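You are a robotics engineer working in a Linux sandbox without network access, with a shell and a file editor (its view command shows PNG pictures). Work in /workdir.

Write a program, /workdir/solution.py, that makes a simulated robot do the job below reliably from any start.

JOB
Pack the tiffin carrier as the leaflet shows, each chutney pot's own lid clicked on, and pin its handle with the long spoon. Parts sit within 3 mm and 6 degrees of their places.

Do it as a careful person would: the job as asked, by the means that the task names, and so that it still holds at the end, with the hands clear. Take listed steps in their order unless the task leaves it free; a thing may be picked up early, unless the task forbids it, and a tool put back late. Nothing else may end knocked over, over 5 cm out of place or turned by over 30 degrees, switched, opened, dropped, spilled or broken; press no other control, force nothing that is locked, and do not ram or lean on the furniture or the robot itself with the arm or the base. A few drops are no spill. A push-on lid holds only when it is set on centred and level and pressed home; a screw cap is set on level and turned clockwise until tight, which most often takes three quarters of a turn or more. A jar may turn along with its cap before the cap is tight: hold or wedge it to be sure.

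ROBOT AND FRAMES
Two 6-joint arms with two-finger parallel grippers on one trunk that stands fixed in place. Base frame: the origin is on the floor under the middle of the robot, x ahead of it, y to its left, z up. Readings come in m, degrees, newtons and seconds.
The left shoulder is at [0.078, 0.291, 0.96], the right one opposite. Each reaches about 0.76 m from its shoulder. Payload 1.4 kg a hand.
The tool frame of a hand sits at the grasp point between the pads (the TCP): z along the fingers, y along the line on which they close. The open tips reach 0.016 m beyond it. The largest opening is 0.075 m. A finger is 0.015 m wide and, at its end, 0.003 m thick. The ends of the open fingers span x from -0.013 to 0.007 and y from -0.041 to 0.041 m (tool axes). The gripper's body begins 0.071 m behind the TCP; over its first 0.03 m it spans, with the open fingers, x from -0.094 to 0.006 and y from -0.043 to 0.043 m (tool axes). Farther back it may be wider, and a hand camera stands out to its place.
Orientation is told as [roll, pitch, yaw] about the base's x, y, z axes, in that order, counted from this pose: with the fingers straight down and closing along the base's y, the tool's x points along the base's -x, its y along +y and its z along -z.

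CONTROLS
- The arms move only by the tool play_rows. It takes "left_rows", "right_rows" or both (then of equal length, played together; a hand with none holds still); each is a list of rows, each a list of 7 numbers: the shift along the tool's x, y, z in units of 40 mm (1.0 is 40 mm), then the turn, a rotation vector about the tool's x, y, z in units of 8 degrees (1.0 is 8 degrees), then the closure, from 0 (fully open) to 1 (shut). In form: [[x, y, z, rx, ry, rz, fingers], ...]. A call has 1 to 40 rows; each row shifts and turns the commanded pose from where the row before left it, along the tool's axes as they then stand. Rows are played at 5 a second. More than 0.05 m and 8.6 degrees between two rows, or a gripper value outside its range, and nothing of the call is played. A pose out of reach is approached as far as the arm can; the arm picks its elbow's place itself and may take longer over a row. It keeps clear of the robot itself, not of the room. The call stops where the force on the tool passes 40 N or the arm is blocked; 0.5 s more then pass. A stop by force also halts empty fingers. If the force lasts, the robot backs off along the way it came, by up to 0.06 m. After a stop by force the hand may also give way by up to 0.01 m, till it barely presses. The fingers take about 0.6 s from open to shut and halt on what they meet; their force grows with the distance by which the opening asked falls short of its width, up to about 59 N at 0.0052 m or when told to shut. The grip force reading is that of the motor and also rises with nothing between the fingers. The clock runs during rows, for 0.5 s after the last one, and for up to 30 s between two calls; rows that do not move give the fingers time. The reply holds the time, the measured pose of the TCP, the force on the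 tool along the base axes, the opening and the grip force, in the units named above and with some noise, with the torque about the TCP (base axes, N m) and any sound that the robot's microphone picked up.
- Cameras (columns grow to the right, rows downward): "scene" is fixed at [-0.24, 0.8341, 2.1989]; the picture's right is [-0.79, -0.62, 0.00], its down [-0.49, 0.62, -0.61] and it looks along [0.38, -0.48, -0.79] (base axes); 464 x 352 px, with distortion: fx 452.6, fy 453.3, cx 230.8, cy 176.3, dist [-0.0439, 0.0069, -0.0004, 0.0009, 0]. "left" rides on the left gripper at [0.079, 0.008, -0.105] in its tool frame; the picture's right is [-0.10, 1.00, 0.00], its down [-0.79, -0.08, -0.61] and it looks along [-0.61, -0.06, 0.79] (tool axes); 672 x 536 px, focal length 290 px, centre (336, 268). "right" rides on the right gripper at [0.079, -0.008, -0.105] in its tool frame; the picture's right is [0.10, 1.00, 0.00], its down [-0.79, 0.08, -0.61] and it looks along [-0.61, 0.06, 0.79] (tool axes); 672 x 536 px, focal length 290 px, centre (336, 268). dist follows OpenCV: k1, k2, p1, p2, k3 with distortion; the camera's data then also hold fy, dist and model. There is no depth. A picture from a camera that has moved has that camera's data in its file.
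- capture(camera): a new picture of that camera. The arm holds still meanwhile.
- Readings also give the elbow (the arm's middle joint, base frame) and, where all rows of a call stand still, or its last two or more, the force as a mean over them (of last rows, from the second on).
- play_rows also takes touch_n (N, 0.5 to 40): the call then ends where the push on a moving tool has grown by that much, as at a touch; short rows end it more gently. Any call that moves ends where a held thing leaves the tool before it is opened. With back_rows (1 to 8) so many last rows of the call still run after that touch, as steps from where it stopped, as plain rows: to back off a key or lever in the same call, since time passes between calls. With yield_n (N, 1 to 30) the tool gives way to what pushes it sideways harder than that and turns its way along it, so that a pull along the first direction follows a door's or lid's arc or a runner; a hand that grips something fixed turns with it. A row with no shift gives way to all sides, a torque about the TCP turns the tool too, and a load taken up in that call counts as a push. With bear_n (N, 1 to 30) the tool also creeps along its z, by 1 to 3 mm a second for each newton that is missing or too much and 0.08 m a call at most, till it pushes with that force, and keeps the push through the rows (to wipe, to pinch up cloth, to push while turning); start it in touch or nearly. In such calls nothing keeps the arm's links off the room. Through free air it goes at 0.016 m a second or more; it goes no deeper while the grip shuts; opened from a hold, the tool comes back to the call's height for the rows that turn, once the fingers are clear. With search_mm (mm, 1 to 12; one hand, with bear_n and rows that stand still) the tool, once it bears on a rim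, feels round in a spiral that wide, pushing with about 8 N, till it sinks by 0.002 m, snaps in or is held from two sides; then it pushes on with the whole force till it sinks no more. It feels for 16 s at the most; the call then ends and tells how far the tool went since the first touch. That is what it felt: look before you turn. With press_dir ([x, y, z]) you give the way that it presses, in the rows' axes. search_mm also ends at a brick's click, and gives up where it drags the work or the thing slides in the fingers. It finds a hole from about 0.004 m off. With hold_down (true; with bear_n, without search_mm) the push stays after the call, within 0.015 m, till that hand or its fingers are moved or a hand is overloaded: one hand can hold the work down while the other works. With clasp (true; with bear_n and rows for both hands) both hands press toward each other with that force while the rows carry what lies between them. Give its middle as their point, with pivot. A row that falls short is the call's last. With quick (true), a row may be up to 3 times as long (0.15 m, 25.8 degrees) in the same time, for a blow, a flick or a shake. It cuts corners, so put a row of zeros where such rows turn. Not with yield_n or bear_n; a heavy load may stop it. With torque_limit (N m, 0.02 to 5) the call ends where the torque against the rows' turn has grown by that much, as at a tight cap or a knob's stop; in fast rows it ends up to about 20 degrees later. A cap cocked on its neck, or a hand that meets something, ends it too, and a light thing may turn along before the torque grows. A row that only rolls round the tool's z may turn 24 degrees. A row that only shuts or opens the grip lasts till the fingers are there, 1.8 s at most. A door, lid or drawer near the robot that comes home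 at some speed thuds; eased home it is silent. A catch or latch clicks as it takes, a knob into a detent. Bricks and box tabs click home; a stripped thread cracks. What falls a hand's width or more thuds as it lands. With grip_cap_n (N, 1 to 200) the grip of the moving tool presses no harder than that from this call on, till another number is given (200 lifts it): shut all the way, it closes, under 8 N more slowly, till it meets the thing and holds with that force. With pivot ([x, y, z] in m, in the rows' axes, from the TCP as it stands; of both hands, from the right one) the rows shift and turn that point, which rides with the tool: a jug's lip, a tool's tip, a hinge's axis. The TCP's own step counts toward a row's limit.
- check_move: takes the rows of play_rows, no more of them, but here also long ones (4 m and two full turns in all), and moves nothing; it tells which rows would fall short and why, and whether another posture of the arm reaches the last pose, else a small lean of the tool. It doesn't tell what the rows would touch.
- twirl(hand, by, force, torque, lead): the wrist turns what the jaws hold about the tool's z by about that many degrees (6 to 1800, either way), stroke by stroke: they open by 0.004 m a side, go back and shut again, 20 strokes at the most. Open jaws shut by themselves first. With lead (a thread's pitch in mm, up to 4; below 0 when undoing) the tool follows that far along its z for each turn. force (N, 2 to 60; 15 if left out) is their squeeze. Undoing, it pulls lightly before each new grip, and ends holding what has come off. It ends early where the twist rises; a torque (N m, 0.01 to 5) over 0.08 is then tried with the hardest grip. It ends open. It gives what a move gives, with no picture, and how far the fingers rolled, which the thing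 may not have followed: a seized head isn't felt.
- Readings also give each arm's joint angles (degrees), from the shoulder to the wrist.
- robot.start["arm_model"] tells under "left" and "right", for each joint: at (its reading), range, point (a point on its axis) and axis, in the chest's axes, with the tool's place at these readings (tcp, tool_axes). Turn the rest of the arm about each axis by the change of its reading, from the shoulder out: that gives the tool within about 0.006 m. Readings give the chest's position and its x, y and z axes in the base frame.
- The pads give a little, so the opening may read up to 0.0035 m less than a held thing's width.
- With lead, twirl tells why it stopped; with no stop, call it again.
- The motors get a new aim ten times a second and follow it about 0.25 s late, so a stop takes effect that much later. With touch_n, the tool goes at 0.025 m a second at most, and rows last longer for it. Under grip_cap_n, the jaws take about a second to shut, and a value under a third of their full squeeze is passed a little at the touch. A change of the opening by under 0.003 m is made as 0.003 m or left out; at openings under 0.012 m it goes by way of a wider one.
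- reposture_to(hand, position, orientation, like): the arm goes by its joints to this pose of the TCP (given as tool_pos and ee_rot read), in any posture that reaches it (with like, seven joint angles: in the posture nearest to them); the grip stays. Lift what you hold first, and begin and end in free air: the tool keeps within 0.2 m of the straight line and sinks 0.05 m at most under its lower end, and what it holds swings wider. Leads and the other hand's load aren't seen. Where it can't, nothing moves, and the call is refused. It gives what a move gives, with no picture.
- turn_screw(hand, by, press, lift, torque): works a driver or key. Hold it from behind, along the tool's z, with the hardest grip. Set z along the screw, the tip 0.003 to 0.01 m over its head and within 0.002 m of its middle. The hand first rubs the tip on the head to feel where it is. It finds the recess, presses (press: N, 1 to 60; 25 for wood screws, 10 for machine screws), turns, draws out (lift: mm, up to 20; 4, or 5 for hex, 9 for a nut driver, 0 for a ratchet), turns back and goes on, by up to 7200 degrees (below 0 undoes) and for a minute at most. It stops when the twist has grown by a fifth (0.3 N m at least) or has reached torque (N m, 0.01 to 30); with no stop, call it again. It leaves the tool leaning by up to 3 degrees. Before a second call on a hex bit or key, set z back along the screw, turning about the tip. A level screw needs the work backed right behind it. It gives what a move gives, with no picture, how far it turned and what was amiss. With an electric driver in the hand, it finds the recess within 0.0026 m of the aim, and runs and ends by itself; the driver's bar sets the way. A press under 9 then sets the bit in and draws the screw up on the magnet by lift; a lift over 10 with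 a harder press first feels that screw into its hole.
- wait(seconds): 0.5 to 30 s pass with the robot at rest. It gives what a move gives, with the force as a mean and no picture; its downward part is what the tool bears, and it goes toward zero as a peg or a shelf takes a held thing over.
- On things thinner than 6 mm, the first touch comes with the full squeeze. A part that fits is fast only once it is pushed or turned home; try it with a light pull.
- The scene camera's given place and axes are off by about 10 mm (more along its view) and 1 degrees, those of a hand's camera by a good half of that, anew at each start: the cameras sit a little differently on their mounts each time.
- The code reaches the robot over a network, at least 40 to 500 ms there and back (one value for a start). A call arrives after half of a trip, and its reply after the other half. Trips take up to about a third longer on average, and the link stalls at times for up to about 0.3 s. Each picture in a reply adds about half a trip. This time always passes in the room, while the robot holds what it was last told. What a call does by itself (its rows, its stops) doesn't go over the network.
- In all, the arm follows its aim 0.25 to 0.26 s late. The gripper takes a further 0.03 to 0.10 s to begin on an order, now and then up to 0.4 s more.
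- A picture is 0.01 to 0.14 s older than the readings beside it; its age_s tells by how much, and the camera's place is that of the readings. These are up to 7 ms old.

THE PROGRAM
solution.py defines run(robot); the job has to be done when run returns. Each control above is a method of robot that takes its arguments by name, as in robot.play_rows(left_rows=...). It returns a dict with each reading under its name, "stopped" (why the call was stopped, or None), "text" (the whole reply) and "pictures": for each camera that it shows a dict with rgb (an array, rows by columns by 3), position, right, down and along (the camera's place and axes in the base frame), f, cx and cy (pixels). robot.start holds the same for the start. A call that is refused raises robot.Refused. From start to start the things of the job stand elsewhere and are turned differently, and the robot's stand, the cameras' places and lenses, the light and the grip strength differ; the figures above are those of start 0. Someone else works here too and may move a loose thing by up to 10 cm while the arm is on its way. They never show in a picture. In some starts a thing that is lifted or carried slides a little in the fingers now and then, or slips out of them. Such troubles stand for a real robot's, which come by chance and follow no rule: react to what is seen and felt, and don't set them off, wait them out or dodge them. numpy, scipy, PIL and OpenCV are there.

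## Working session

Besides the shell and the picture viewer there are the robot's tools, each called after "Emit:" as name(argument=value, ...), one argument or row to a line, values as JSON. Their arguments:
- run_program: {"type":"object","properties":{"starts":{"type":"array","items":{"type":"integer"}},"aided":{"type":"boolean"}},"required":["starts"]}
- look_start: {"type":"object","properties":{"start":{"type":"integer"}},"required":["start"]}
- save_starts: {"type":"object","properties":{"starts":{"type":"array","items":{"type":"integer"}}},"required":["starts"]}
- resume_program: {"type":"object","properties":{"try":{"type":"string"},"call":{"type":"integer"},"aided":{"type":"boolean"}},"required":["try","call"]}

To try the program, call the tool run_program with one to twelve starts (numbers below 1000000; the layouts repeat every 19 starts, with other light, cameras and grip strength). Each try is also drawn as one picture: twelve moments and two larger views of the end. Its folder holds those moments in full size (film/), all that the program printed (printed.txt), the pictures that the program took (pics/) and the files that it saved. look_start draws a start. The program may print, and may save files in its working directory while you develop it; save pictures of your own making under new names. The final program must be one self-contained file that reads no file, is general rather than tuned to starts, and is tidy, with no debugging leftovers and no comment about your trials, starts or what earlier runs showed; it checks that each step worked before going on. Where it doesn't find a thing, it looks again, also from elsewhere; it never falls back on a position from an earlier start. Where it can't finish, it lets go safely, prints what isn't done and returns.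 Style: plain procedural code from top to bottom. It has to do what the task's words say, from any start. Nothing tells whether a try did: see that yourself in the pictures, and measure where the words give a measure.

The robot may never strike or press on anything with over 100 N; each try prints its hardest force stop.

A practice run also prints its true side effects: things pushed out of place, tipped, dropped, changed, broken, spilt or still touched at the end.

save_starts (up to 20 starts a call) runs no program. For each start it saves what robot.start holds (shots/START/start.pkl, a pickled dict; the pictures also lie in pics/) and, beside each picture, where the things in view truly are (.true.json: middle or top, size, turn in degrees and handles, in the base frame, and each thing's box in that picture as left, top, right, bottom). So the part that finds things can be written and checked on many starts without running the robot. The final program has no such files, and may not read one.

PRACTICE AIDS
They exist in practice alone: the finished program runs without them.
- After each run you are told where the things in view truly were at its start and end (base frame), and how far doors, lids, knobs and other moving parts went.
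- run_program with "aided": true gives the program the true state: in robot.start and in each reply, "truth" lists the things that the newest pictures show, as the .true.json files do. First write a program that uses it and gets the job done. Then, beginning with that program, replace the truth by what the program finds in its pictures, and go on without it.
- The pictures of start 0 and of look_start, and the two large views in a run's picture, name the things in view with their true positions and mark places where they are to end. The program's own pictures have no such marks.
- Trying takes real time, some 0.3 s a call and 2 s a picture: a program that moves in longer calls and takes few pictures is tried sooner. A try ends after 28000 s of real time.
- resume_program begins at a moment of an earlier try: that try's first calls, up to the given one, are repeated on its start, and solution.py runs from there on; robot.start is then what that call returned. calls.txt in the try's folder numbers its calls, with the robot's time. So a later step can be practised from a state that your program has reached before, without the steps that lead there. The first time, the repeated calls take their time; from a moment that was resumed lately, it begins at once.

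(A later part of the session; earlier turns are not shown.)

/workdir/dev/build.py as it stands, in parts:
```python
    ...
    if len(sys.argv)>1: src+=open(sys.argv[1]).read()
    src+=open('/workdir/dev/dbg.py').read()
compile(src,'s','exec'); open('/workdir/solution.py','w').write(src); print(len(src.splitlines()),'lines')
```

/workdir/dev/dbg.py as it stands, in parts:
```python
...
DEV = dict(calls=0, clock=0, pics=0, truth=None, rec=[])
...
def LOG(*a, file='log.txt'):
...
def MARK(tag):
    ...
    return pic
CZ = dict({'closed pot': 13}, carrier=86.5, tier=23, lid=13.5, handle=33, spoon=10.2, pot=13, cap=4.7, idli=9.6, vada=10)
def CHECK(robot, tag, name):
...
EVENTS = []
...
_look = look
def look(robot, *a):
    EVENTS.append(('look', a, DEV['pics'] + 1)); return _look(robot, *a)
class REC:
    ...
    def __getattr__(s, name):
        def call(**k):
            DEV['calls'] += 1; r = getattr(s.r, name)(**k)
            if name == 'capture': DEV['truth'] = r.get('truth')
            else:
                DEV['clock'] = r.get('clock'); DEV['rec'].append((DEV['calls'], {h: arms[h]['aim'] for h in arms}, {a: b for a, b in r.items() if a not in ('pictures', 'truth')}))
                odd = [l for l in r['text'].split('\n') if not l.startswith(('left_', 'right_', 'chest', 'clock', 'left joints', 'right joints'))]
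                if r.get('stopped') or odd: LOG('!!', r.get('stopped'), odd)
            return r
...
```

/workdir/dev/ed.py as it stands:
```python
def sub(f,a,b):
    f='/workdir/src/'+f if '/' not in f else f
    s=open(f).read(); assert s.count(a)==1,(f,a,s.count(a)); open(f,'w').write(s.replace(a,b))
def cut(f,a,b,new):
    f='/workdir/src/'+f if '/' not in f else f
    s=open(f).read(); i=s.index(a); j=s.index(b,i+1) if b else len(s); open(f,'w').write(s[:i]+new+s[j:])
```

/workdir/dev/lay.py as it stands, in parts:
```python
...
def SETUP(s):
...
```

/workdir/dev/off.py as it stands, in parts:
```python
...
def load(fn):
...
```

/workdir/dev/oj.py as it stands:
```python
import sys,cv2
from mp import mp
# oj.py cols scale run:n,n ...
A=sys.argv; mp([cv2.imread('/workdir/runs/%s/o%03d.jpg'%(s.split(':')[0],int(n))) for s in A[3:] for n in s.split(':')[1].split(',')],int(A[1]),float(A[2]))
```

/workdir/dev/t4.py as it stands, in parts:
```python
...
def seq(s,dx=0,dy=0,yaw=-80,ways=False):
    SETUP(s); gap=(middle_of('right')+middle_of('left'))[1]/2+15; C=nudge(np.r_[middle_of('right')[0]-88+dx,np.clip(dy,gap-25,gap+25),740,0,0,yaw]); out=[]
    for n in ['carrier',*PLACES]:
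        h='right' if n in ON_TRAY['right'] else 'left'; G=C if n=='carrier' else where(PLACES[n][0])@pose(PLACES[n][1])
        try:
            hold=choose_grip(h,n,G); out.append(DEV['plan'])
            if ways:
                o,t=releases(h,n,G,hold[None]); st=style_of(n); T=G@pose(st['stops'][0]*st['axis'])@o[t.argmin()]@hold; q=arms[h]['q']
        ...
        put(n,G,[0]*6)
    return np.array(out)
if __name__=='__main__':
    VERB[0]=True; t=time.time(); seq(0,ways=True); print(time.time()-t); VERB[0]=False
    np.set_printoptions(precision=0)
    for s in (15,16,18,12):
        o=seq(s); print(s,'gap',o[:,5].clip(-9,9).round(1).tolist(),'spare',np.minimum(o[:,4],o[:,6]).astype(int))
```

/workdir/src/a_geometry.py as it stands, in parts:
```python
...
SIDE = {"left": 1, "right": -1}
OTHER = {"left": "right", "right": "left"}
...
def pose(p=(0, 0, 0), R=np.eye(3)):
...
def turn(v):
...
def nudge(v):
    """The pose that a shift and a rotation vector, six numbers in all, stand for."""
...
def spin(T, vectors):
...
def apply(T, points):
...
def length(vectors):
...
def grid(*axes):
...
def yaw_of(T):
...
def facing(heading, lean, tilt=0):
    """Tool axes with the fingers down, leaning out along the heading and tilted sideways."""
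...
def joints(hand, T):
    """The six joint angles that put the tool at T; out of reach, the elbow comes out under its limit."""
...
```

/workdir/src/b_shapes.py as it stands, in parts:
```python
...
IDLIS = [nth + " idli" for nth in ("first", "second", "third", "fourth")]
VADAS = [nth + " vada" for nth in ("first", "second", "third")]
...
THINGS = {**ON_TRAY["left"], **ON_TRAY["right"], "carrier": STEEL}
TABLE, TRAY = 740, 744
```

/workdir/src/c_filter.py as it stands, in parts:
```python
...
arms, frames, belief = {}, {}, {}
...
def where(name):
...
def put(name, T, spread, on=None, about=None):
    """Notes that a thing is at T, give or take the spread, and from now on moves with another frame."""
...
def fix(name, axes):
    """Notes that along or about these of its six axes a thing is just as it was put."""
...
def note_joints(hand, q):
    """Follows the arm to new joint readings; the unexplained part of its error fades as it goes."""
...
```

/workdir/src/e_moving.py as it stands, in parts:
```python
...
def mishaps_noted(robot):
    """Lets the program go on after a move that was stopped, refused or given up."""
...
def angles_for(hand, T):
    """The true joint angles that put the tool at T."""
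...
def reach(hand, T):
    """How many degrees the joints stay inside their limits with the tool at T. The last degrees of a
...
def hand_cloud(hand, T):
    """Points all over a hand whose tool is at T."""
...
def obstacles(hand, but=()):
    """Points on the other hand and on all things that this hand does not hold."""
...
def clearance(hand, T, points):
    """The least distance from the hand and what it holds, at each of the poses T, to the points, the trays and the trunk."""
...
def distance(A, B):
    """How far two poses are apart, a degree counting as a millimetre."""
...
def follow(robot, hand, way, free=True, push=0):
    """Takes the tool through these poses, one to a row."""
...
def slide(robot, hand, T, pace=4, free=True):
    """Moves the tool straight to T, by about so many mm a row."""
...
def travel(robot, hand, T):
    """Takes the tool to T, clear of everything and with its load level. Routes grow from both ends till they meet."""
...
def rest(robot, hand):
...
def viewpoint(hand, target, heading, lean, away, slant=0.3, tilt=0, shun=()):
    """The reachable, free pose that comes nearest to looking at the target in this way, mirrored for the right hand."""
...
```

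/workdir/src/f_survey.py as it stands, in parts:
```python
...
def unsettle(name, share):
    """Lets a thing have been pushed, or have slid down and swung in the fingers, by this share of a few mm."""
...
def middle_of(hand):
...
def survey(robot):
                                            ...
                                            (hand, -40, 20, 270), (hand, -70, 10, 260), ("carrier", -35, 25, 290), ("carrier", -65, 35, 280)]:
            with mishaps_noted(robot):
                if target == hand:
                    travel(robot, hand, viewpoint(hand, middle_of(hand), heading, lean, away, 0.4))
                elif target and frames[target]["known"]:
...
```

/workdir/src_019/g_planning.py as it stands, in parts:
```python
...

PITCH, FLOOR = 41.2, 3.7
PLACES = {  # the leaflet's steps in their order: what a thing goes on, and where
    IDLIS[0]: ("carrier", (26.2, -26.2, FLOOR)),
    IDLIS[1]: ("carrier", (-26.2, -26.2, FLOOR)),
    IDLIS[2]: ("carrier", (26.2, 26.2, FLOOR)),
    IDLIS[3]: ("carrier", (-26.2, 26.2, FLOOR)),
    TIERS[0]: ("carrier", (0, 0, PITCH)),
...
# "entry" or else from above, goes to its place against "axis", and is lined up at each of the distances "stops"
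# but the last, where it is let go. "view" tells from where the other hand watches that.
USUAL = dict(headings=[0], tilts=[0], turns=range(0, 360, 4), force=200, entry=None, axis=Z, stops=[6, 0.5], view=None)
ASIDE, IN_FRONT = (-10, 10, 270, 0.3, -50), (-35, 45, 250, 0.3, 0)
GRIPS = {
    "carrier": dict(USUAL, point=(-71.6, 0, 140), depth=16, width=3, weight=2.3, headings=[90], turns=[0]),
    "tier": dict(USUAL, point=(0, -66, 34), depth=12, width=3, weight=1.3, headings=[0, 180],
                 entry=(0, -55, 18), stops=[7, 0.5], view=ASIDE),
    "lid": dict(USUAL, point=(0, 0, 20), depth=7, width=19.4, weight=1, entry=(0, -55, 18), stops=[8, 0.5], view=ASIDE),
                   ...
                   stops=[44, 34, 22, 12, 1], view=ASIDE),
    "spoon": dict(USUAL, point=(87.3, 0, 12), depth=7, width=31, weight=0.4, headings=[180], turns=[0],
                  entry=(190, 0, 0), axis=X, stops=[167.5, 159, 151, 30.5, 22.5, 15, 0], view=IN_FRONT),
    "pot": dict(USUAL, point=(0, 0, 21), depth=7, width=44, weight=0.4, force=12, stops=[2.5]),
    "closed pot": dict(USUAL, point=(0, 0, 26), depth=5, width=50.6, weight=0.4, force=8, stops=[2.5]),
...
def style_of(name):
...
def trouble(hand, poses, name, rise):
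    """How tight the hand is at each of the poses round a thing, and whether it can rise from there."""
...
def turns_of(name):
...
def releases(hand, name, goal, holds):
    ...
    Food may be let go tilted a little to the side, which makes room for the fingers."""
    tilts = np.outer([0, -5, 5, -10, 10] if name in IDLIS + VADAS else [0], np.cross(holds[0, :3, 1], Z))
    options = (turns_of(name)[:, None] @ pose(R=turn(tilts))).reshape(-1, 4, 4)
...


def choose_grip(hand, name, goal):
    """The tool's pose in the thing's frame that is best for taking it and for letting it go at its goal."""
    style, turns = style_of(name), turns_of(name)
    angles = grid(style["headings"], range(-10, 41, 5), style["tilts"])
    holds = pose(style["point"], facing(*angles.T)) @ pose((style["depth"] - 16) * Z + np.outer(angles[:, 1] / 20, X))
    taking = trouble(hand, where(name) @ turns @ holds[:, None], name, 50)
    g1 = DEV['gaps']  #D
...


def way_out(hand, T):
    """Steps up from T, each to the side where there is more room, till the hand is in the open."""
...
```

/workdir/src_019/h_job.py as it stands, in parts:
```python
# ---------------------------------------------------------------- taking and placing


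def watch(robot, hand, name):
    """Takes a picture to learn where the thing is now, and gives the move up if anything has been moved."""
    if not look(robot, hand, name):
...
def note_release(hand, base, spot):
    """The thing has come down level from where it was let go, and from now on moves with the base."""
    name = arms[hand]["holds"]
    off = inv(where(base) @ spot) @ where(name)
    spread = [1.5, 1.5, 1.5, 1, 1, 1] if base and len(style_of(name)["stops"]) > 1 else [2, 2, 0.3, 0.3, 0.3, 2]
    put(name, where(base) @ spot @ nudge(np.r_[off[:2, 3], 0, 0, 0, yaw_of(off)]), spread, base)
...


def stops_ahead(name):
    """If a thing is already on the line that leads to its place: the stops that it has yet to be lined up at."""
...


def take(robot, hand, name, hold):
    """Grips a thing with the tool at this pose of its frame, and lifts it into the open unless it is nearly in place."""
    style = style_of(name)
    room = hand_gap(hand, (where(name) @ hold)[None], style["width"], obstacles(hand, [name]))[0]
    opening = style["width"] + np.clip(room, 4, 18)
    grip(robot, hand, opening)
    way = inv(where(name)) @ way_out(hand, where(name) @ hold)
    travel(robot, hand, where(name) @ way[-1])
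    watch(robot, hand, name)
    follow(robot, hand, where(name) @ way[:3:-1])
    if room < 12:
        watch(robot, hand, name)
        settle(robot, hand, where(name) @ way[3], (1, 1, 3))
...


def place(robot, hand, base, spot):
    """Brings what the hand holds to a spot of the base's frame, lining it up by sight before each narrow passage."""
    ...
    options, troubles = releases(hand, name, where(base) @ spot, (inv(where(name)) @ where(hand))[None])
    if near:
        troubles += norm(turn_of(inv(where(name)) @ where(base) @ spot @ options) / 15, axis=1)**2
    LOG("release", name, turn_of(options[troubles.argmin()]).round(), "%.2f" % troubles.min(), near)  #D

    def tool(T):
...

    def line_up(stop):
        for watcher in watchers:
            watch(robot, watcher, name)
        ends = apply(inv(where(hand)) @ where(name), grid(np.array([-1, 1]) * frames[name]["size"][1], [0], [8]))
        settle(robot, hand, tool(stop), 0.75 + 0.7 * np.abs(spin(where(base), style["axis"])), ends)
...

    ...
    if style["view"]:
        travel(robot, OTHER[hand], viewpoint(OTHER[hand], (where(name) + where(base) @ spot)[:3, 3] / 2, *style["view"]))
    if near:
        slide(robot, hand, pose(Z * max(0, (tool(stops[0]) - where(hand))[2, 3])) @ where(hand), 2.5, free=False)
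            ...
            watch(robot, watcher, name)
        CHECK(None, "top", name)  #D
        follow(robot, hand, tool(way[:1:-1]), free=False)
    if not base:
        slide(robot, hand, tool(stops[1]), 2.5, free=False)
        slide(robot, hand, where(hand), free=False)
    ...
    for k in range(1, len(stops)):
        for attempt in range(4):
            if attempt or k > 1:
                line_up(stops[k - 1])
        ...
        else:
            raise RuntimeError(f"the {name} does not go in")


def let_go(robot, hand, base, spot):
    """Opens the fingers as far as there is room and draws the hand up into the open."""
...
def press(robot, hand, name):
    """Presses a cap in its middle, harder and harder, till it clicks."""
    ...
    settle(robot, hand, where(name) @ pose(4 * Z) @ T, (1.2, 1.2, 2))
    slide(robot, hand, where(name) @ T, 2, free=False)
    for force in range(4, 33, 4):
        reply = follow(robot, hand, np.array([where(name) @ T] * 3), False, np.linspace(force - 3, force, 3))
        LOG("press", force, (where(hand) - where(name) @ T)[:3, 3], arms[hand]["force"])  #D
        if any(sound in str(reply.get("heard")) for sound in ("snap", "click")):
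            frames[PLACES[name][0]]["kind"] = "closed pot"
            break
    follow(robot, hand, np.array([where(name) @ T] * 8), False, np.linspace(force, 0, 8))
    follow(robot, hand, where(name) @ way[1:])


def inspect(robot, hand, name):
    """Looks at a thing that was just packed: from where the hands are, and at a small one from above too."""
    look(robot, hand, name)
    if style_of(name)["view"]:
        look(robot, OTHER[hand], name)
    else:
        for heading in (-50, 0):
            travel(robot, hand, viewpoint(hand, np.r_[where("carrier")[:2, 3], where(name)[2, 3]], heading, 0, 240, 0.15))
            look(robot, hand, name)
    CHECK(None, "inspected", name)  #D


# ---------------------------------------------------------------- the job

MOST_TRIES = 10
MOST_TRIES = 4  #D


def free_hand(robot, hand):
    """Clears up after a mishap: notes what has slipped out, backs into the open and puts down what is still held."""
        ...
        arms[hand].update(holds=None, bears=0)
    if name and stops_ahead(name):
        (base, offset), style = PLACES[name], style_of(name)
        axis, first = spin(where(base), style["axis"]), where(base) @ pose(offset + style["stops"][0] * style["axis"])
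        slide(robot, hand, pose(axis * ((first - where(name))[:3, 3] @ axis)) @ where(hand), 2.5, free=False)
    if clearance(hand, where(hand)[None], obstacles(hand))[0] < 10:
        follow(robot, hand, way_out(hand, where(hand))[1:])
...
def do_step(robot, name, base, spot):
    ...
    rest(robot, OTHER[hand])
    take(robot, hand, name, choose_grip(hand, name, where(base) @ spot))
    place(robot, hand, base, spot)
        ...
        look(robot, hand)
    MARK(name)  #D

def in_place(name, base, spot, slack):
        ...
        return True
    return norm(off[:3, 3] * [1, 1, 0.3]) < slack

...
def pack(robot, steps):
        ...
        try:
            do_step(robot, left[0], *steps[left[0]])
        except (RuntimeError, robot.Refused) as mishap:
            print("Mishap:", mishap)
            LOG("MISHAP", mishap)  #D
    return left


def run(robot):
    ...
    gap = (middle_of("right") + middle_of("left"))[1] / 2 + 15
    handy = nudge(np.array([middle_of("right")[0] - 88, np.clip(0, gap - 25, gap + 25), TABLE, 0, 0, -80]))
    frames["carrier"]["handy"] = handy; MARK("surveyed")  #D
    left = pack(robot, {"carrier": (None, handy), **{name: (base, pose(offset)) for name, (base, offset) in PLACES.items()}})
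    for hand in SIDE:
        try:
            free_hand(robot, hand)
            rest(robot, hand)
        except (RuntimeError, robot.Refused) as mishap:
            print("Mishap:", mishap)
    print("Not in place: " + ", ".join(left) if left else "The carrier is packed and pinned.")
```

```bash
cd /workdir/dev; cat > /tmp/e5.py <<'E'
import sys; sys.path.insert(0,'/workdir/dev')
from ed import *
D='/workdir/dev/dbg.py'
sub(D,"def look(robot, *a):\n    EVENTS.append(('look', a, DEV['pics'] + 1)); return _look(robot, *a)","def look(robot, *a, **k):\n    EVENTS.append(('look', a, DEV['pics'] + 1)); return _look(robot, *a, **k)")
sub(D,"'left joints', 'right joints'","'left joints', 'right joints', 'stops so far'")
sub(D,"{'closed pot': 13}","{'closed pot': 13}, pin=10.2")
G='g_planning.py'
sub(G,'41.2, 3.7','41, 3.7'); sub(G,'132.7','132'); sub(G,'148.2','148')
sub(G,'USUAL = dict(headings=[0], tilts=[0], turns=range(0, 360, 4), force=200, entry=None, axis=Z, stops=[6, 0.5], view=None)',
 'USUAL = dict(headings=[0], leans=range(-10, 41, 5), tilts=[0], turns=range(0, 360, 4), force=200,\n             entry=None, axis=Z, stops=[6, 0.5], view=None)')
cut(G,'    "spoon": dict(USUAL','    "pot": dict(USUAL','''    "spoon": dict(USUAL, point=(55, 0, 12), depth=3, width=12, weight=0.4, headings=[180], leans=[25, 30], turns=[0],
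                  entry=(190, 0, 0), axis=X, stops=[167.5, 159, 151, 30.5, 22.5, 14], view=IN_FRONT),
    "pin": dict(USUAL, point=(87.3, 0, 12), depth=7, width=31, weight=0.2, headings=[180], turns=[0],
                axis=X, stops=[11, 0], view=IN_FRONT),
''')
cut(G,'    tilts = np.outer([0, -5','def choose_grip','''    style = style_of(name)
    tilts = np.outer([0, -5, 5, -10, 10] if name in IDLIS + VADAS else [0], np.cross(holds[0, :3, 1], Z))
    options = (turns_of(name)[:, None] @ pose(R=turn(tilts))).reshape(-1, 4, 4)
    shifts = [*np.outer([1, 0.5], style["entry"])] if style["entry"] else []
    troubles = [trouble(hand, goal @ pose(shift) @ options @ holds[:, None], name, 30 if name in ("handle", "spoon") else 80)
                for shift in shifts + [style["stops"][-1] * style["axis"]]]
    return options, sum(troubles) + 8 * (1 - options[:, 2, 2])


''')
sub(G,'range(-10, 41, 5), style["tilts"])','style["leans"], style["tilts"])')
sub(G,'''    taking = trouble(hand''','''    holds[:, 2, 3] += (1.6 - apply(holds, [[7, 0, 16]])[:, 0, 2]).clip(0)
    taking = trouble(hand''')
H='h_job.py'
sub(H,'''    spread = [1.5, 1.5, 1.5, 1, 1, 1] if base''','''    tilt = 100 / sum(frames[name]["size"][:2])
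    spread = [1.5, 1.5, 2, tilt, tilt, 1] if base''')
sub(H,'"""The thing has come down level from where it was let go, and from now on moves with the base."""','"""The thing has come down from where it was let go, and from now on moves with the base."""')
sub(H,'def stops_ahead(','''def cocked(name):
    """Whether a thing rests with one side on the rim that it should have sunk past."""
    return 2 * frames[name]["size"][0] * norm(where(name)[2, :2]) > 3.3


def stops_ahead(''')
sub(H,'''        travel(robot, OTHER[hand], viewpoint(OTHER[hand], (where(name) + where(base) @ spot)[:3, 3] / 2, *style["view"]))
''','''        target, shun = (where(base) @ spot)[:3, 3] + 25 * spin(where(base), style["axis"]), hand_cloud(hand, tool(stops))
        travel(robot, OTHER[hand], viewpoint(OTHER[hand], target, *style["view"], shun))
''')
sub(H,'''        CHECK(None, "top", name)  #D
''','''        CHECK(None, "top", name)  #D
        if distance(where(hand), tool(way[-1])) > 15:
            raise RuntimeError(f"the {name} is not where it was carried to")
''')
cut(H,'        for attempt in range(4):\n            if attempt or k > 1:','        else:\n            raise RuntimeError(f"the {name} does not go in")','''        for attempt, shift in enumerate(pose(FEELING * (1 - style["axis"]))):
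            if attempt or k > 1:
                line_up(shift @ stops[k - 1])
            slide(robot, hand, tool(shift @ stops[k]), 2.5, free=False)
            lag = (where(hand) - tool(stops[k]))[:3, 3] @ spin(where(base), style["axis"])
            LOG("lag %.1f" % lag, stops[k][:3, 3], (where(hand) - tool(stops[k]))[:3, 3])  #D
            if lag < 2.5:
                break
            slide(robot, hand, tool(shift @ stops[k - 1]), 2.5, free=False)
''')
sub(H,'''taking and placing

''','''taking and placing

FEELING = np.array([[0, 0, 0], [0, 0, 0], [1.2, 0, 1.2], [-1.2, 0, -1.2], [0, 1.2, 2.4], [0, -1.2, -2.4]])

''')
sub(H,'''            frames[PLACES[name][0]]["kind"] = "closed pot"
''','''            pot, offset = PLACES[name]
            frames[pot]["kind"] = "closed pot"
            put(name, where(pot) @ pose(offset), [0.2] * 6, pot)
''')
sub(H,'''    follow(robot, hand, where(name) @ way[1:])


def inspect''','''    unsettle(frames[name]["on"], 0.4)
    follow(robot, hand, way_out(hand, where(hand))[1:])


def inspect''')
sub(H,'''    slide(robot, hand, where(name) @ T, 2, free=False)
''','''    T = where(name) @ T
    slide(robot, hand, T, 2, free=False)
''')
sub(H,'np.array([where(name) @ T] * 3)','np.array([T] * 3)'); sub(H,'np.array([where(name) @ T] * 8)','np.array([T] * 8)'); sub(H,'(where(hand) - where(name) @ T)[:3, 3], arms','(where(hand) - T)[:3, 3], arms')
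cut(H,'def inspect(','    CHECK(None, "inspected"','''def inspect(robot, hand, name):
    """Looks at a thing that was just packed: at a large one from both sides, at a small one and its neighbours from above."""
    look(robot, hand, name)
    if style_of(name)["view"]:
        look(robot, OTHER[hand], name)
        LOG("tilt", name, np.degrees(norm(where(name)[2, :2])).round(1), "z", (inv(where("carrier")) @ where(name))[2, 3].round(1))  #D
        if name != "spoon" and not cocked(name):
            fix(name, [2, 3, 4])
    else:
        layer = [other for other in THINGS if frames[other]["on"] == "carrier" and not style_of(other)["view"]
                 and where(other)[2, 3] > where(name)[2, 3] - 32]
        for other in layer:
            unsettle(other, 0.25)
        for heading in (-50, 0):
            travel(robot, hand, viewpoint(hand, np.r_[where("carrier")[:2, 3], where(name)[2, 3]], heading, 0, 240, 0.15))
            look(robot, hand, name, *layer)
''')
sub(H,'''    if name and stops_ahead(name):
        (base, offset), style = PLACES[name], style_of(name)
''','''    if name and stops_ahead(name):
        (base, offset), style = PLACES[name], style_of(name)
        if frames[name]["kind"] == "pin":
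            return let_go(robot, hand, base, pose(offset))
''')
cut(H,'    take(robot, hand, name, choose_grip','    MARK(name)','''    if name == "spoon":
        frames[name]["kind"] = "pin" if frames[name]["on"] else "spoon"
    sunk = (inv(where(base)) @ where(name))[:3, 2] * [1, 1, 0]
    aim = spot @ pose(-1.2 * sunk / length(sunk)) if frames[name]["on"] and cocked(name) else spot
    take(robot, hand, name, choose_grip(hand, name, where(base) @ spot))
    place(robot, hand, base, aim)
    let_go(robot, hand, base, spot)
    if frames[name]["kind"] == "cap":
        watch(robot, hand, name)
        LOG("tilt", name, np.degrees(norm(where(name)[2, :2])).round(1), "z", (inv(where(base)) @ where(name))[:3, 3].round(1))  #D
        if not cocked(name):
            press(robot, hand, name)
    if base:
        inspect(robot, hand, base if frames[base]["kind"] == "closed pot" else name)
    else:
        look(robot, hand)
''')
sub(H,'''    return norm(off[:3, 3] * [1, 1, 0.3]) < slack''','''    return norm(off[:3, 3] * [1, 1, 0.3]) < slack and not cocked(name)''')
sub(H,'''        try:
            do_step(robot, left[0], *steps[left[0]])
        except (RuntimeError, robot.Refused) as mishap:
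            print("Mishap:", mishap)
            LOG("MISHAP", mishap)  #D
''','''        with mishaps_noted(robot):
            do_step(robot, left[0], *steps[left[0]])
''')
sub(H,'''    for hand in SIDE:
        try:
            free_hand(robot, hand)
            rest(robot, hand)
        except (RuntimeError, robot.Refused) as mishap:
            print("Mishap:", mishap)
''','''    for hand in 3 * list(SIDE):
        with mishaps_noted(robot):
            free_hand(robot, hand)
            rest(robot, hand)
''')
sub(H,'MOST_TRIES = 4  #D','MOST_TRIES = 6  #D')
E
python3 /tmp/e5.py; python3 build.py; cat > t21.py <<'E'
from lay import *
np.set_printoptions(precision=0)
for s in range(19):
    SETUP(s); gap=(middle_of('right')+middle_of('left'))[1]/2+15; C=nudge(np.r_[middle_of('right')[0]-88,np.clip(0,gap-25,gap+25),740,0,0,-80])
    put('carrier',C,[0]*6)
    for n in list(PLACES)[:-1]: put(n,where(PLACES[n][0])@pose(PLACES[n][1]),[0]*6)
    G=C@pose(PLACES['spoon'][1]); out=[]
    try:
        hold=choose_grip('right','spoon',G); out+=[np.array(DEV['plan'][1:]),angles_for('right',where('spoon')@hold)[3:],reach('right',G@pose([190,0,0])@hold).round()]
        arms['right']['opening']=12; T=G@pose([[167,0,0],[14,0,0]])@hold; note_joints('right',joints('right',T[0])); put('spoon',G@pose([14,0,0]),[0]*6)
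        V=viewpoint('left',G[:3,3]+25*G[:3,0],*IN_FRONT,hand_cloud('right',T)); out+=['cam',(inv(G@pose([-18.3,0,12]))@V@pose([79,0,-105]))[:3,3]]
        frames['spoon']['kind']='pin'; choose_grip('right','spoon',G); out+=[np.array(DEV['plan'][1:])]
    except RuntimeError as e: out.append(e)
    print(s,C[:2,3],*out)
E
python3 t21.py
```

```text
1419 lines
0 [406.   0.] [30.  0. 50.  4.  7. 23.] [  46.   62. -114.] 13.0 cam [-132. -176.  117.] [20.  0. 27. 14. 14. 19.]
1 [405.   0.] [30.  0. 50. 11.  7. 23.] [  41.   61. -107.] 13.0 cam [-132. -176.  117.] [20.  0. 27. 14. 14. 19.]
2 [404.   0.] [30.  0. 50. 12.  7. 23.] [  40.   61. -106.] 13.0 cam [-132. -176.  117.] [20.  0. 27. 14. 14. 19.]
3 [404.  34.] [30.  0. 50. 19.  7. 24.] [ 36.  60. -99.] 16.0 cam [-132. -176.  117.] [25.  0. 31. 16. 18. 21.]
4 [402.   0.] [30.  0. 50.  7.  7. 23.] [  43.   62. -111.] 13.0 cam [-132. -176.  117.] [20.  0. 27. 15. 14. 20.]
5 [405.   0.] [30.  0. 50. 11.  7. 23.] [  41.   61. -107.] 13.0 cam [-132. -176.  117.] [20.  0. 27. 14. 14. 19.]
6 [405.   0.] [30.  0. 50. 10.  7. 23.] [  42.   61. -108.] 13.0 cam [-132. -176.  117.] [20.  0. 27. 14. 14. 19.]
7 [403.  30.] [30.  0. 50. 17.  7. 24.] [  37.   60. -101.] 16.0 cam [-132. -176.  117.] [25.  0. 31. 17. 18. 22.]
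8 [402.  41.] [30.  0. 50. 20.  7. 24.] [ 35.  60. -98.] 17.0 cam [-132. -176.  117.] [25.  0. 31. 17. 18. 22.]
9 [356.  77.] [30.  0. 50. 26.  7. 31.] [ 26.  60. -92.] 25.0 cam [-132. -176.  117.] [20.  0. 27. 20. 14. 24.]
10 [405.  25.] [30.  0. 50. 21.  7. 24.] [ 34.  60. -97.] 15.0 cam [-132. -176.  117.] [25.  0. 31. 16. 18. 21.]
11 [405.   0.] [30.  0. 50. 11.  7. 23.] [  41.   61. -107.] 13.0 cam [-132. -176.  117.] [20.  0. 27. 14. 14. 19.]
12 [405.  41.] [30.  0. 50. 21.  7. 24.] [ 34.  60. -97.] 17.0 cam [-132. -176.  117.] [25.  0. 31. 16. 18. 21.]
13 [404.  32.] [30.  0. 50. 17.  7. 24.] [  37.   60. -101.] 16.0 cam [-132. -176.  117.] [25.  0. 31. 16. 18. 22.]
14 [358. -31.] the right hand has no grip on the spoon
15 [353. -72.] the right hand has no grip on the spoon
16 [405. -30.] [25.  0. 50.  7.  3. 20.] [  43.   66. -111.] 13.0 cam [-132. -176.  117.] [20.  0. 27. 14. 14. 19.]
17 [410. -24.] [25.  0. 50.  6.  3. 20.] [  44.   67. -112.] 13.0 cam [-132. -176.  117.] [20.  0. 27. 13. 14. 18.]
18 [405.  78.] [30.  0. 50. 31.  7. 23.] [ 28.  60. -87.] 20.0 cam [-132. -176.  117.] [25.  0. 31. 16. 18. 21.]
```

```bash
cd /workdir/dev; cat > /tmp/t.py <<'E'
import sys; sys.path.insert(0,'/workdir/dev')
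from lay import *
np.set_printoptions(precision=0)
for s in (0,9,12,14,15,16,18):
    SETUP(s); gap=(middle_of('right')+middle_of('left'))[1]/2+15; C=nudge(np.r_[middle_of('right')[0]-88,np.clip(0,gap-25,gap+25),740,0,0,-80])
    G=C@pose(PLACES['spoon'][1]); H=lambda h,l,t=0: pose([55,0,12],facing(h,l,t))@pose(-13*Z)
    print(s,where('spoon')[:2,3],round(yaw_of(where('spoon'))),'180:',np.array([[reach('right',where('spoon')@H(180,l,t)) for l in (0,10,20,30)] for t in (-10,0,10)]).round().tolist(),'0:',[reach('right',np.array([where('spoon'),G@pose(190*X),G@pose(12*X),G@pose([12,0,40])])@H(0,l)) for l in (0,-10)])
print([j['range'] for j in pickle.load(open('/workdir/shots/0/start.pkl','rb'))['arm_model']['right']['joints']])
E
python3 /tmp/t.py
```

```text
0 [ 387. -304.] -88 180: [[23.0, 17.0, 10.0, 2.0], [23.0, 18.0, 12.0, 5.0], [24.0, 19.0, 13.0, 7.0]] 0: [array([47., 20., 13., 10.]), array([51., 18., 17., 16.])]
9 [ 336. -192.] -88 180: [[36.0, 33.0, 31.0, 26.0], [45.0, 39.0, 33.0, 26.0], [43.0, 38.0, 33.0, 26.0]] 0: [array([28., 24., -0., -0.]), array([34., 26.,  4.,  4.])]
12 [ 385. -229.] -90 180: [[39.0, 33.0, 27.0, 20.0], [38.0, 33.0, 27.0, 21.0], [37.0, 33.0, 27.0, 22.0]] 0: [array([33., 20.,  8.,  8.]), array([38., 20., 12., 12.])]
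14 [ 338. -329.] -88 180: [[17.0, 9.0, 1.0, -8.0], [18.0, 11.0, 4.0, -3.0], [19.0, 13.0, 7.0, 1.0]] 0: [array([50., 25., 14., 14.]), array([54., 22., 19., 19.])]
15 [ 333. -358.] -91 180: [[13.0, 6.0, -2.0, -11.0], [15.0, 8.0, 2.0, -6.0], [16.0, 11.0, 5.0, -2.0]] 0: [array([52., 24., 20., 17.]), array([53., 21., 26., 20.])]
16 [ 385. -337.] -93 180: [[22.0, 16.0, 9.0, 1.0], [23.0, 17.0, 11.0, 4.0], [23.0, 18.0, 13.0, 7.0]] 0: [array([48., 20., 17., 12.]), array([50., 17., 21., 16.])]
18 [ 385. -179.] -90 180: [[48.0, 43.0, 37.0, 31.0], [47.0, 42.0, 37.0, 31.0], [41.0, 40.0, 36.0, 31.0]] 0: [array([24., 19.,  4.,  4.]), array([30., 21.,  7.,  7.])]Traceback (most recent call last):
  File "/tmp/t.py", line 8, in <module>
    print([j['range'] for j in pickle.load(open('/workdir/shots/0/start.pkl','rb'))['arm_model']['right']['joints']])
                               ~~~~~~~~~~~~~~~~~~~~~~~~~~~~~~~~~~~~~~~~~~~~~~~~~~~~~~~~~~~~~~~~~~~~~~~~~~^^^^^^^^^^
KeyError: 'joints'
```

```bash
cd /workdir/dev; cat > /tmp/t.py <<'E'
import sys; sys.path.insert(0,'/workdir/dev')
from lay import *
np.set_printoptions(precision=0)
O=grid(range(-130,40,10),range(-10,91,10),[200,240],[0,0.15,0.3],range(-60,61,15)); R=facing(O[:,0],O[:,1],O[:,4]); sight=np.c_[-O[:,3],0*O[:,3],np.sqrt(1-O[:,3]**2)]*O[:,2:3]+[79,0,-105]
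ok=np.full(len(O),99.)
for s in (0,9,15,18):
    SETUP(s); gap=(middle_of('right')+middle_of('left'))[1]/2+15; y=np.clip(0,gap-25,gap+25); C=nudge(np.r_[middle_of('right')[0]-88,y,740,0,0,-78+.1*y]); put('carrier',C,[0]*6)
    for n in list(PLACES): put(n,where(PLACES[n][0])@pose(PLACES[n][1]),[0]*6)
    G=C@pose([0,0,160]); P=pose(G[:3,3]+20*G[:3,0]-(R@sight[...,None])[...,0],R)
    ok=np.minimum(ok,reach('left',P)); i=np.flatnonzero(ok>6); arms['right']['opening']=12
    pts=np.concatenate([obstacles('left'),*hand_cloud('right',G@pose([[83,0,13],[160,0,13]],facing(0,0)))])
    ok[i[clearance('left',P[i],pts)<35]]=0; cam=(inv(G)@P@pose([79,0,-105]))[:,:3,3]; Q=joints('left',P); ok[(Q[:,1]<-45)|(Q[:,2]>160)]=0
i=np.flatnonzero(ok>6); el=np.degrees(np.arctan2(cam[:,2],abs(cam[:,1]))); ax=np.degrees(np.arcsin(abs(cam[:,0]-20)/O[:,2]))
for key in (abs(el-12)+ax,abs(el-75)+ax/2):
    for j in i[np.argsort(key[i])][:7]: print(O[j]*[1,1,1,100,1],'cam',cam[j],'el %.0f ax %.0f spare %.0f'%(el[j],ax[j],ok[j]),Q[j])
    print()
E
python3 /tmp/t.py
```

```text
[ 10.  80. 200.   0. -30.] cam [ -31. -191.   30.] el 9 ax 15 spare 7 [ 62. -16. 154. -27. 156.  50.]
[-10.  60. 200.  30.  30.] cam [ -58. -180.   38.] el 12 ax 23 spare 24 [ 63.   9. 120.  15. 147.  15.]
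[-10.  70. 200.  15.  45.] cam [ -53. -184.   28.] el 9 ax 22 spare 12 [ 70.  14. 124.  -6. 159.  -7.]
[-10.  80. 200.   0.  30.] cam [ -63. -180.   30.] el 10 ax 24 spare 12 [ 70.   3. 139. -32. 153. -13.]
[-20.  60. 200.  15.  45.] cam [ -60. -176.   52.] el 16 ax 23 spare 20 [ 67.  11. 120.   6. 151.  -6.]
[-10.  80. 200.   0.  15.] cam [ -70. -175.   34.] el 11 ax 27 spare 16 [ 65.  -8. 145. -29. 147.  -0.]
[-20.  70. 200.   0.  45.] cam [ -63. -175.   48.] el 15 ax 25 spare 17 [ 70.   7. 130. -17. 151. -20.]

[-120.   10.  240.    0.   30.] cam [-97. -44. 205.] el 78 ax 29 spare 34 [ 51.  -6. 106.  48.  91. -72.]
[ 20.  10. 240.   0. -30.] cam [-98. -42. 205.] el 78 ax 29 spare 31 [11. 14. 83. 57. 70. 38.]
[-10.  10. 200.   0. -45.] cam [-118.   39.  139.] el 74 ax 44 spare 13 [ 7. 42. 58. 68. 45.  6.]
[-10.  10. 240.   0. -45.] cam [-146.   47.  167.] el 74 ax 44 spare 9 [ 4. 43. 50. 79. 45.  1.]
[ 20.  10. 240.   0. -45.] cam [-147.  -42.  167.] el 76 ax 44 spare 50 [  1.   7. 104.  38.  54.  35.]
[ 20. -10. 200.   0. -45.] cam [-119.   34.  139.] el 76 ax 44 spare 24 [ 3. 40. 69. 61. 45. 23.]
[ 20. -10. 240.   0. -45.] cam [-147.   41.  167.] el 76 ax 44 spare 17 [-0. 40. 63. 71. 44. 18.]
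```

```bash
cd /workdir/dev; cat > /tmp/e6.py <<'E'
import sys; sys.path.insert(0,'/workdir/dev')
from ed import *
G='g_planning.py'; H='h_job.py'
cut(G,'# but the last, where it is let go.','GRIPS = {','''# but the last, where it is let go. The other hand watches that from "views": a distance along the axis and a viewpoint.
USUAL = dict(headings=[0], leans=range(-10, 41, 5), tilts=[0], turns=range(0, 360, 4), force=200,
             entry=None, axis=Z, stops=[6, 0.5], views=[])
ASIDE, ABOVE, IN_FRONT = (15, -10, 10, 270, 0.3, -50), (80, -120, 10, 230, 0, 30), (25, -20, 55, 210, 0.2, 30)
''')
cut(G,'    "spoon": dict(USUAL','    "pot": dict(USUAL','''    "spoon": dict(USUAL, point=(55.3, 0, 12), depth=3.3, width=12, weight=0.4, leans=[0], turns=[0],
                  entry=(190, 0, 0), axis=X, stops=[167.5, 159, 151, 30.5, 22.5, 13], views=[ABOVE, IN_FRONT]),
    "pin": dict(USUAL, point=(87.3, 0, 12), depth=7, width=31, weight=0.2, turns=[0], axis=X, stops=[10, 0], views=[IN_FRONT]),
''')
for f in ('g_planning.py','h_job.py'):
    p='/workdir/src/'+f; s=open(p).read().replace('view=ASIDE','views=[ASIDE]').replace('["view"]','["views"]'); open(p,'w').write(s)
cut(H,'    if style["views"]:\n        target, shun','    if near:\n        slide','''    for ahead, *view in style["views"]:
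        target = (where(base) @ spot @ pose(ahead * style["axis"]))[:3, 3]
        travel(robot, OTHER[hand], viewpoint(OTHER[hand], target, *view, hand_cloud(hand, tool(stops[:1 if ahead > 50 else None]))))
        watch(robot, OTHER[hand], name)
''')
sub(H,'''        for watcher in watchers:
            watch(robot, watcher, name)
        CHECK(None, "top"''','''        watch(robot, hand, name)
        CHECK(None, "top"''')
sub(H,'''    handy = nudge(np.array([middle_of("right")[0] - 88, np.clip(0, gap - 25, gap + 25), TABLE, 0, 0, -80]))''','''    aside = np.clip(0, gap - 25, gap + 25)
    handy = nudge(np.array([middle_of("right")[0] - 88, aside, TABLE, 0, 0, max(-80, aside / 8 - 80)]))''')
T='/workdir/dev/t4.py'
sub(T,'740,0,0,yaw]); out','740,0,0,max(yaw,yaw+np.clip(dy,gap-25,gap+25)/8)]); out')
cut(T,"    VERB[0]=True; t=time",'    np.set_printoptions','')
sub(T,'(15,16,18,12)','map(int,sys.argv[1:])')
E
python3 /tmp/e6.py; python3 t4.py 9 15 & python3 t4.py 18 12; wait; ls ../runs/019_start12/m_*; grep '===== handle' ../runs/019_start{12,15,18,4}/log.txt
```

```text
the right hand has no grip on the spoon
18 gap [9.0, 2.9, 1.3, 6.1, 1.8, 9.0, 9.0, 9.0, 5.4, 4.8, 9.0, 1.2, 4.0, 6.8, 9.0, 9.0, -9.0] spare [14 12 12 28 24 33 37 13 12 11 18  7 13 30 22 16 -9]
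12 gap [9.0, 4.9, 3.4, 5.0, 1.8, 9.0, 9.0, 9.0, 5.4, 4.7, 9.0, 3.5, 5.1, 5.6, 9.0, 9.0, 6.6] spare [16 15  6 14 36 31 34 12 19 17 12  7  9 22 19 12  8]
9 gap [9.0, 4.9, 3.4, 5.0, 1.8, 9.0, 9.0, 9.0, 5.4, 5.3, 9.0, 3.5, 6.1, 5.6, 9.0, 9.0, 6.6] spare [13 17  8 15 36 36 43 20 17 15 20 13 13 24 26 20 10]
15 gap [9.0, 6.2, 3.4, 5.0, 1.8, 9.0, 9.0, 9.0, 5.4, 5.3, 9.0, 5.5, 6.0, 5.6, 9.0, 9.0, 6.6] spare [11 21 27 38 45 24 18 15 14 13 22 18 19 52 22 15 19]
../runs/019_start12/m_carrier.pkl
../runs/019_start12/m_end.pkl
../runs/019_start12/m_first_idli.pkl
../runs/019_start12/m_first_tier.pkl
../runs/019_start12/m_first_vada.pkl
../runs/019_start12/m_fourth_idli.pkl
../runs/019_start12/m_green_cap.pkl
../runs/019_start12/m_green_pot.pkl
../runs/019_start12/m_handle.pkl
../runs/019_start12/m_lid.pkl
../runs/019_start12/m_red_cap.pkl
../runs/019_start12/m_red_pot.pkl
../runs/019_start12/m_second_idli.pkl
../runs/019_start12/m_second_tier.pkl
../runs/019_start12/m_second_vada.pkl
../runs/019_start12/m_spoon.pkl
../runs/019_start12/m_surveyed.pkl
../runs/019_start12/m_third_idli.pkl
../runs/019_start12/m_third_vada.pkl
../runs/019_start12/log.txt:627 ===== handle clock 1143.0 cpu 107
../runs/019_start15/log.txt:529 ===== handle clock 889.8 cpu 98
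../runs/019_start18/log.txt:691 ===== handle clock 1379.5 cpu 120
../runs/019_start18/log.txt:712 ===== handle clock 1413.3 cpu 123
../runs/019_start4/log.txt:696 ===== handle clock 1331.7 cpu 118
```

```bash
cd /workdir/dev; cat > /tmp/t.py <<'E'
import sys; sys.path.insert(0,'/workdir/dev')
from lay import *
np.set_printoptions(precision=0)
for s in (0,9,12,18):
  SETUP(s); gap=(middle_of('right')+middle_of('left'))[1]/2+15
  for yaw in (-84,-80,-76,-72):
    C=nudge(np.r_[middle_of('right')[0]-88,np.clip(0,gap-25,gap+25),740,0,0,yaw])
    G=C@pose(PLACES['spoon'][1]); H=lambda h,l,t=0: pose([55,0,12],facing(h,l,t))@pose(-13*Z)
    print(s,yaw,*[reach('right',np.array([G@pose([190,0,30]),G@pose(190*X),G@pose([95,0,30]),G@pose(12*X),G@pose([12,0,30])])@H(0,l)) for l in (0,-10,-20)])
E
python3 /tmp/t.py; python3 oj.py 3 0.7 019_start18:40,41,204
```

```text
0 -84 [16. 22. 16.  9.  9.] [15. 22. 19. 13. 13.] [14. 20. 21. 16. 16.]
0 -80 [14. 20. 14. 13. 13.] [12. 18. 16. 17. 17.] [10. 16. 18. 21. 21.]
0 -76 [11. 17. 12. 17. 11.] [ 8. 15. 13. 21. 16.] [ 4. 11. 14. 25. 19.]
0 -72 [ 7. 14. 10. 17. 10.] [ 3. 10. 10. 20. 13.] [-3.  4.  9. 22. 16.]
9 -84 [19. 22.  6. -5. -5.] [22. 27. 11. -1. -1.] [23. 30. 15.  2.  2.]
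9 -80 [18. 24. 11. -0. -0.] [19. 26. 16.  4.  4.] [20. 27. 20.  7.  7.]
9 -76 [16. 22. 15.  4.  4.] [17. 23. 19.  8.  8.] [16. 23. 23. 11. 11.]
9 -72 [13. 20. 13.  9.  9.] [13. 20. 17. 13. 13.] [12. 18. 19. 16. 16.]
12 -84 [16. 22. 15.  3.  3.] [17. 23. 19.  7.  7.] [17. 23. 23. 10. 10.]
12 -80 [13. 20. 13.  8.  8.] [14. 20. 17. 12. 12.] [13. 19. 20. 15. 15.]
12 -76 [10. 17. 11. 12.  8.] [ 9. 16. 14. 16. 15.] [ 7. 14. 15. 19. 19.]
12 -72 [ 7. 14.  8. 14.  7.] [ 4. 11. 10. 18. 12.] [ 1.  8. 11. 22. 16.]
18 -84 [15. 22. 10. -1. -1.] [18. 24. 14.  2.  2.] [19. 26. 17.  5.  5.]
18 -80 [13. 19. 11.  4.  4.] [14. 21. 16.  7.  7.] [15. 21. 21. 10. 10.]
18 -76 [10. 16.  9.  8.  4.] [10. 17. 13. 12. 12.] [ 9. 16. 16. 15. 15.]
18 -72 [ 5. 13.  6. 10.  2.] [ 4. 11.  9. 16.  9.] [ 3.  9. 11. 19. 15.]
```

View /workdir/v/a.png

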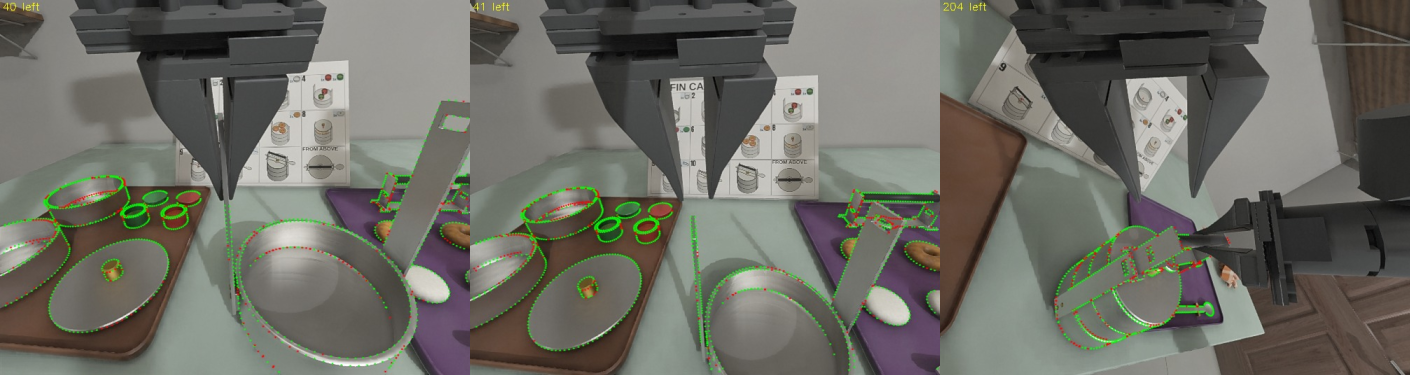

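```bash
cd /workdir/dev; python3 - <<'E'
from ed import *
G='g_planning.py'; H='h_job.py'
sub(G,'point=(55.3, 0, 12), depth=3.3, width=12, weight=0.4, leans=[0], turns=[0],','point=(54.7, 0, 12), depth=3.3, width=12, weight=0.4, headings=[0, 180], leans=[-10, 0, 30], turns=[0],')
sub(G,'width=31, weight=0.2, turns=[0], axis=X,','width=31, weight=0.2, headings=[0, 180], turns=[0],\n                axis=X,')
sub(H,'max(-80, aside / 8 - 80)','-80')
sub(H,'''    aside = np.clip(0, gap - 25, gap + 25)
''','')
sub(H,'88, aside, TABLE','88, np.clip(0, gap - 25, gap + 25), TABLE')
sub('/workdir/dev/t4.py','max(yaw,yaw+np.clip(dy,gap-25,gap+25)/8)','yaw')
T='/workdir/dev/t21.py'
cut(T,"        V=viewpoint(","        frames['spoon']['kind']","""        for a,*v in (ABOVE,IN_FRONT): V=viewpoint('left',G[:3,3]+a*G[:3,0],*v,hand_cloud('right',T[:1 if a>50 else None])); out+=[(inv(G@pose([-18.3,0,12]))@V@pose([79,0,-105]))[:3,3]]
""")
sub(T,"out+=[np.array(DEV['plan'][1:]),angles_for('right',where('spoon')@hold)[3:],","out+=[np.array(DEV['plan']),")
sub(T,"DEV['plan'][1:]","DEV['plan']"); sub(T,'range(19)','(0,1,3,9,14,15,16,18)')
E
python3 t21.py; python3 build.py; python3 -m pyflakes ../solution.py 2>&1 | head
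```

```text
0 [406.   0.] [ 0.  0.  0. 50. 45.  6. 13.] 20.0 [ -5. -61. 184.] [ -34. -189.   36.] [180.  20.   0.  27.  14.  14.  19.]
1 [405.   0.] [ 0.  0.  0. 50. 41.  6. 13.] 20.0 [ -5. -61. 184.] [ -34. -189.   36.] [180.  20.   0.  27.  14.  14.  19.]
3 [404.  34.] [  0. -10.   0.  50.  40.   6.  13.] 20.0 [ -5. -61. 184.] [ -17. -188.   60.] [180.  25.   0.  31.  16.  18.  21.]
9 [356.  77.] [180.  30.   0.  50.  26.   6.  31.] 25.0 [ -5. -61. 184.] [ -79. -189.   71.] [180.  20.   0.  27.  20.  14.  24.]
14 [358. -31.] [ 0.  0.  0. 50. 48.  6. 14.] 25.0 [ -5. -61. 184.] [ -34. -189.   36.] [180.  20.   0.  27.  19.  14.  24.]
15 [353. -72.] [ 0.  0.  0. 50. 48.  6. 19.] 25.0 [ -5. -61. 184.] [ -34. -189.   36.] [ 0.  5.  0. 37. 15. 23. 19.]
16 [405. -30.] [ 0.  0.  0. 50. 45.  6. 14.] 20.0 [ -5. -61. 184.] [ -34. -189.   36.] [180.  20.   0.  27.  14.  14.  19.]
18 [405.  78.] [180.  30.   0.  50.  31.   6.  23.] 20.0 [ -5. -61. 184.] [ -25. -215.   71.] [180.  25.   0.  31.  16.  18.  21.]
1419 lines
python3.13: No module named pyflakes
```

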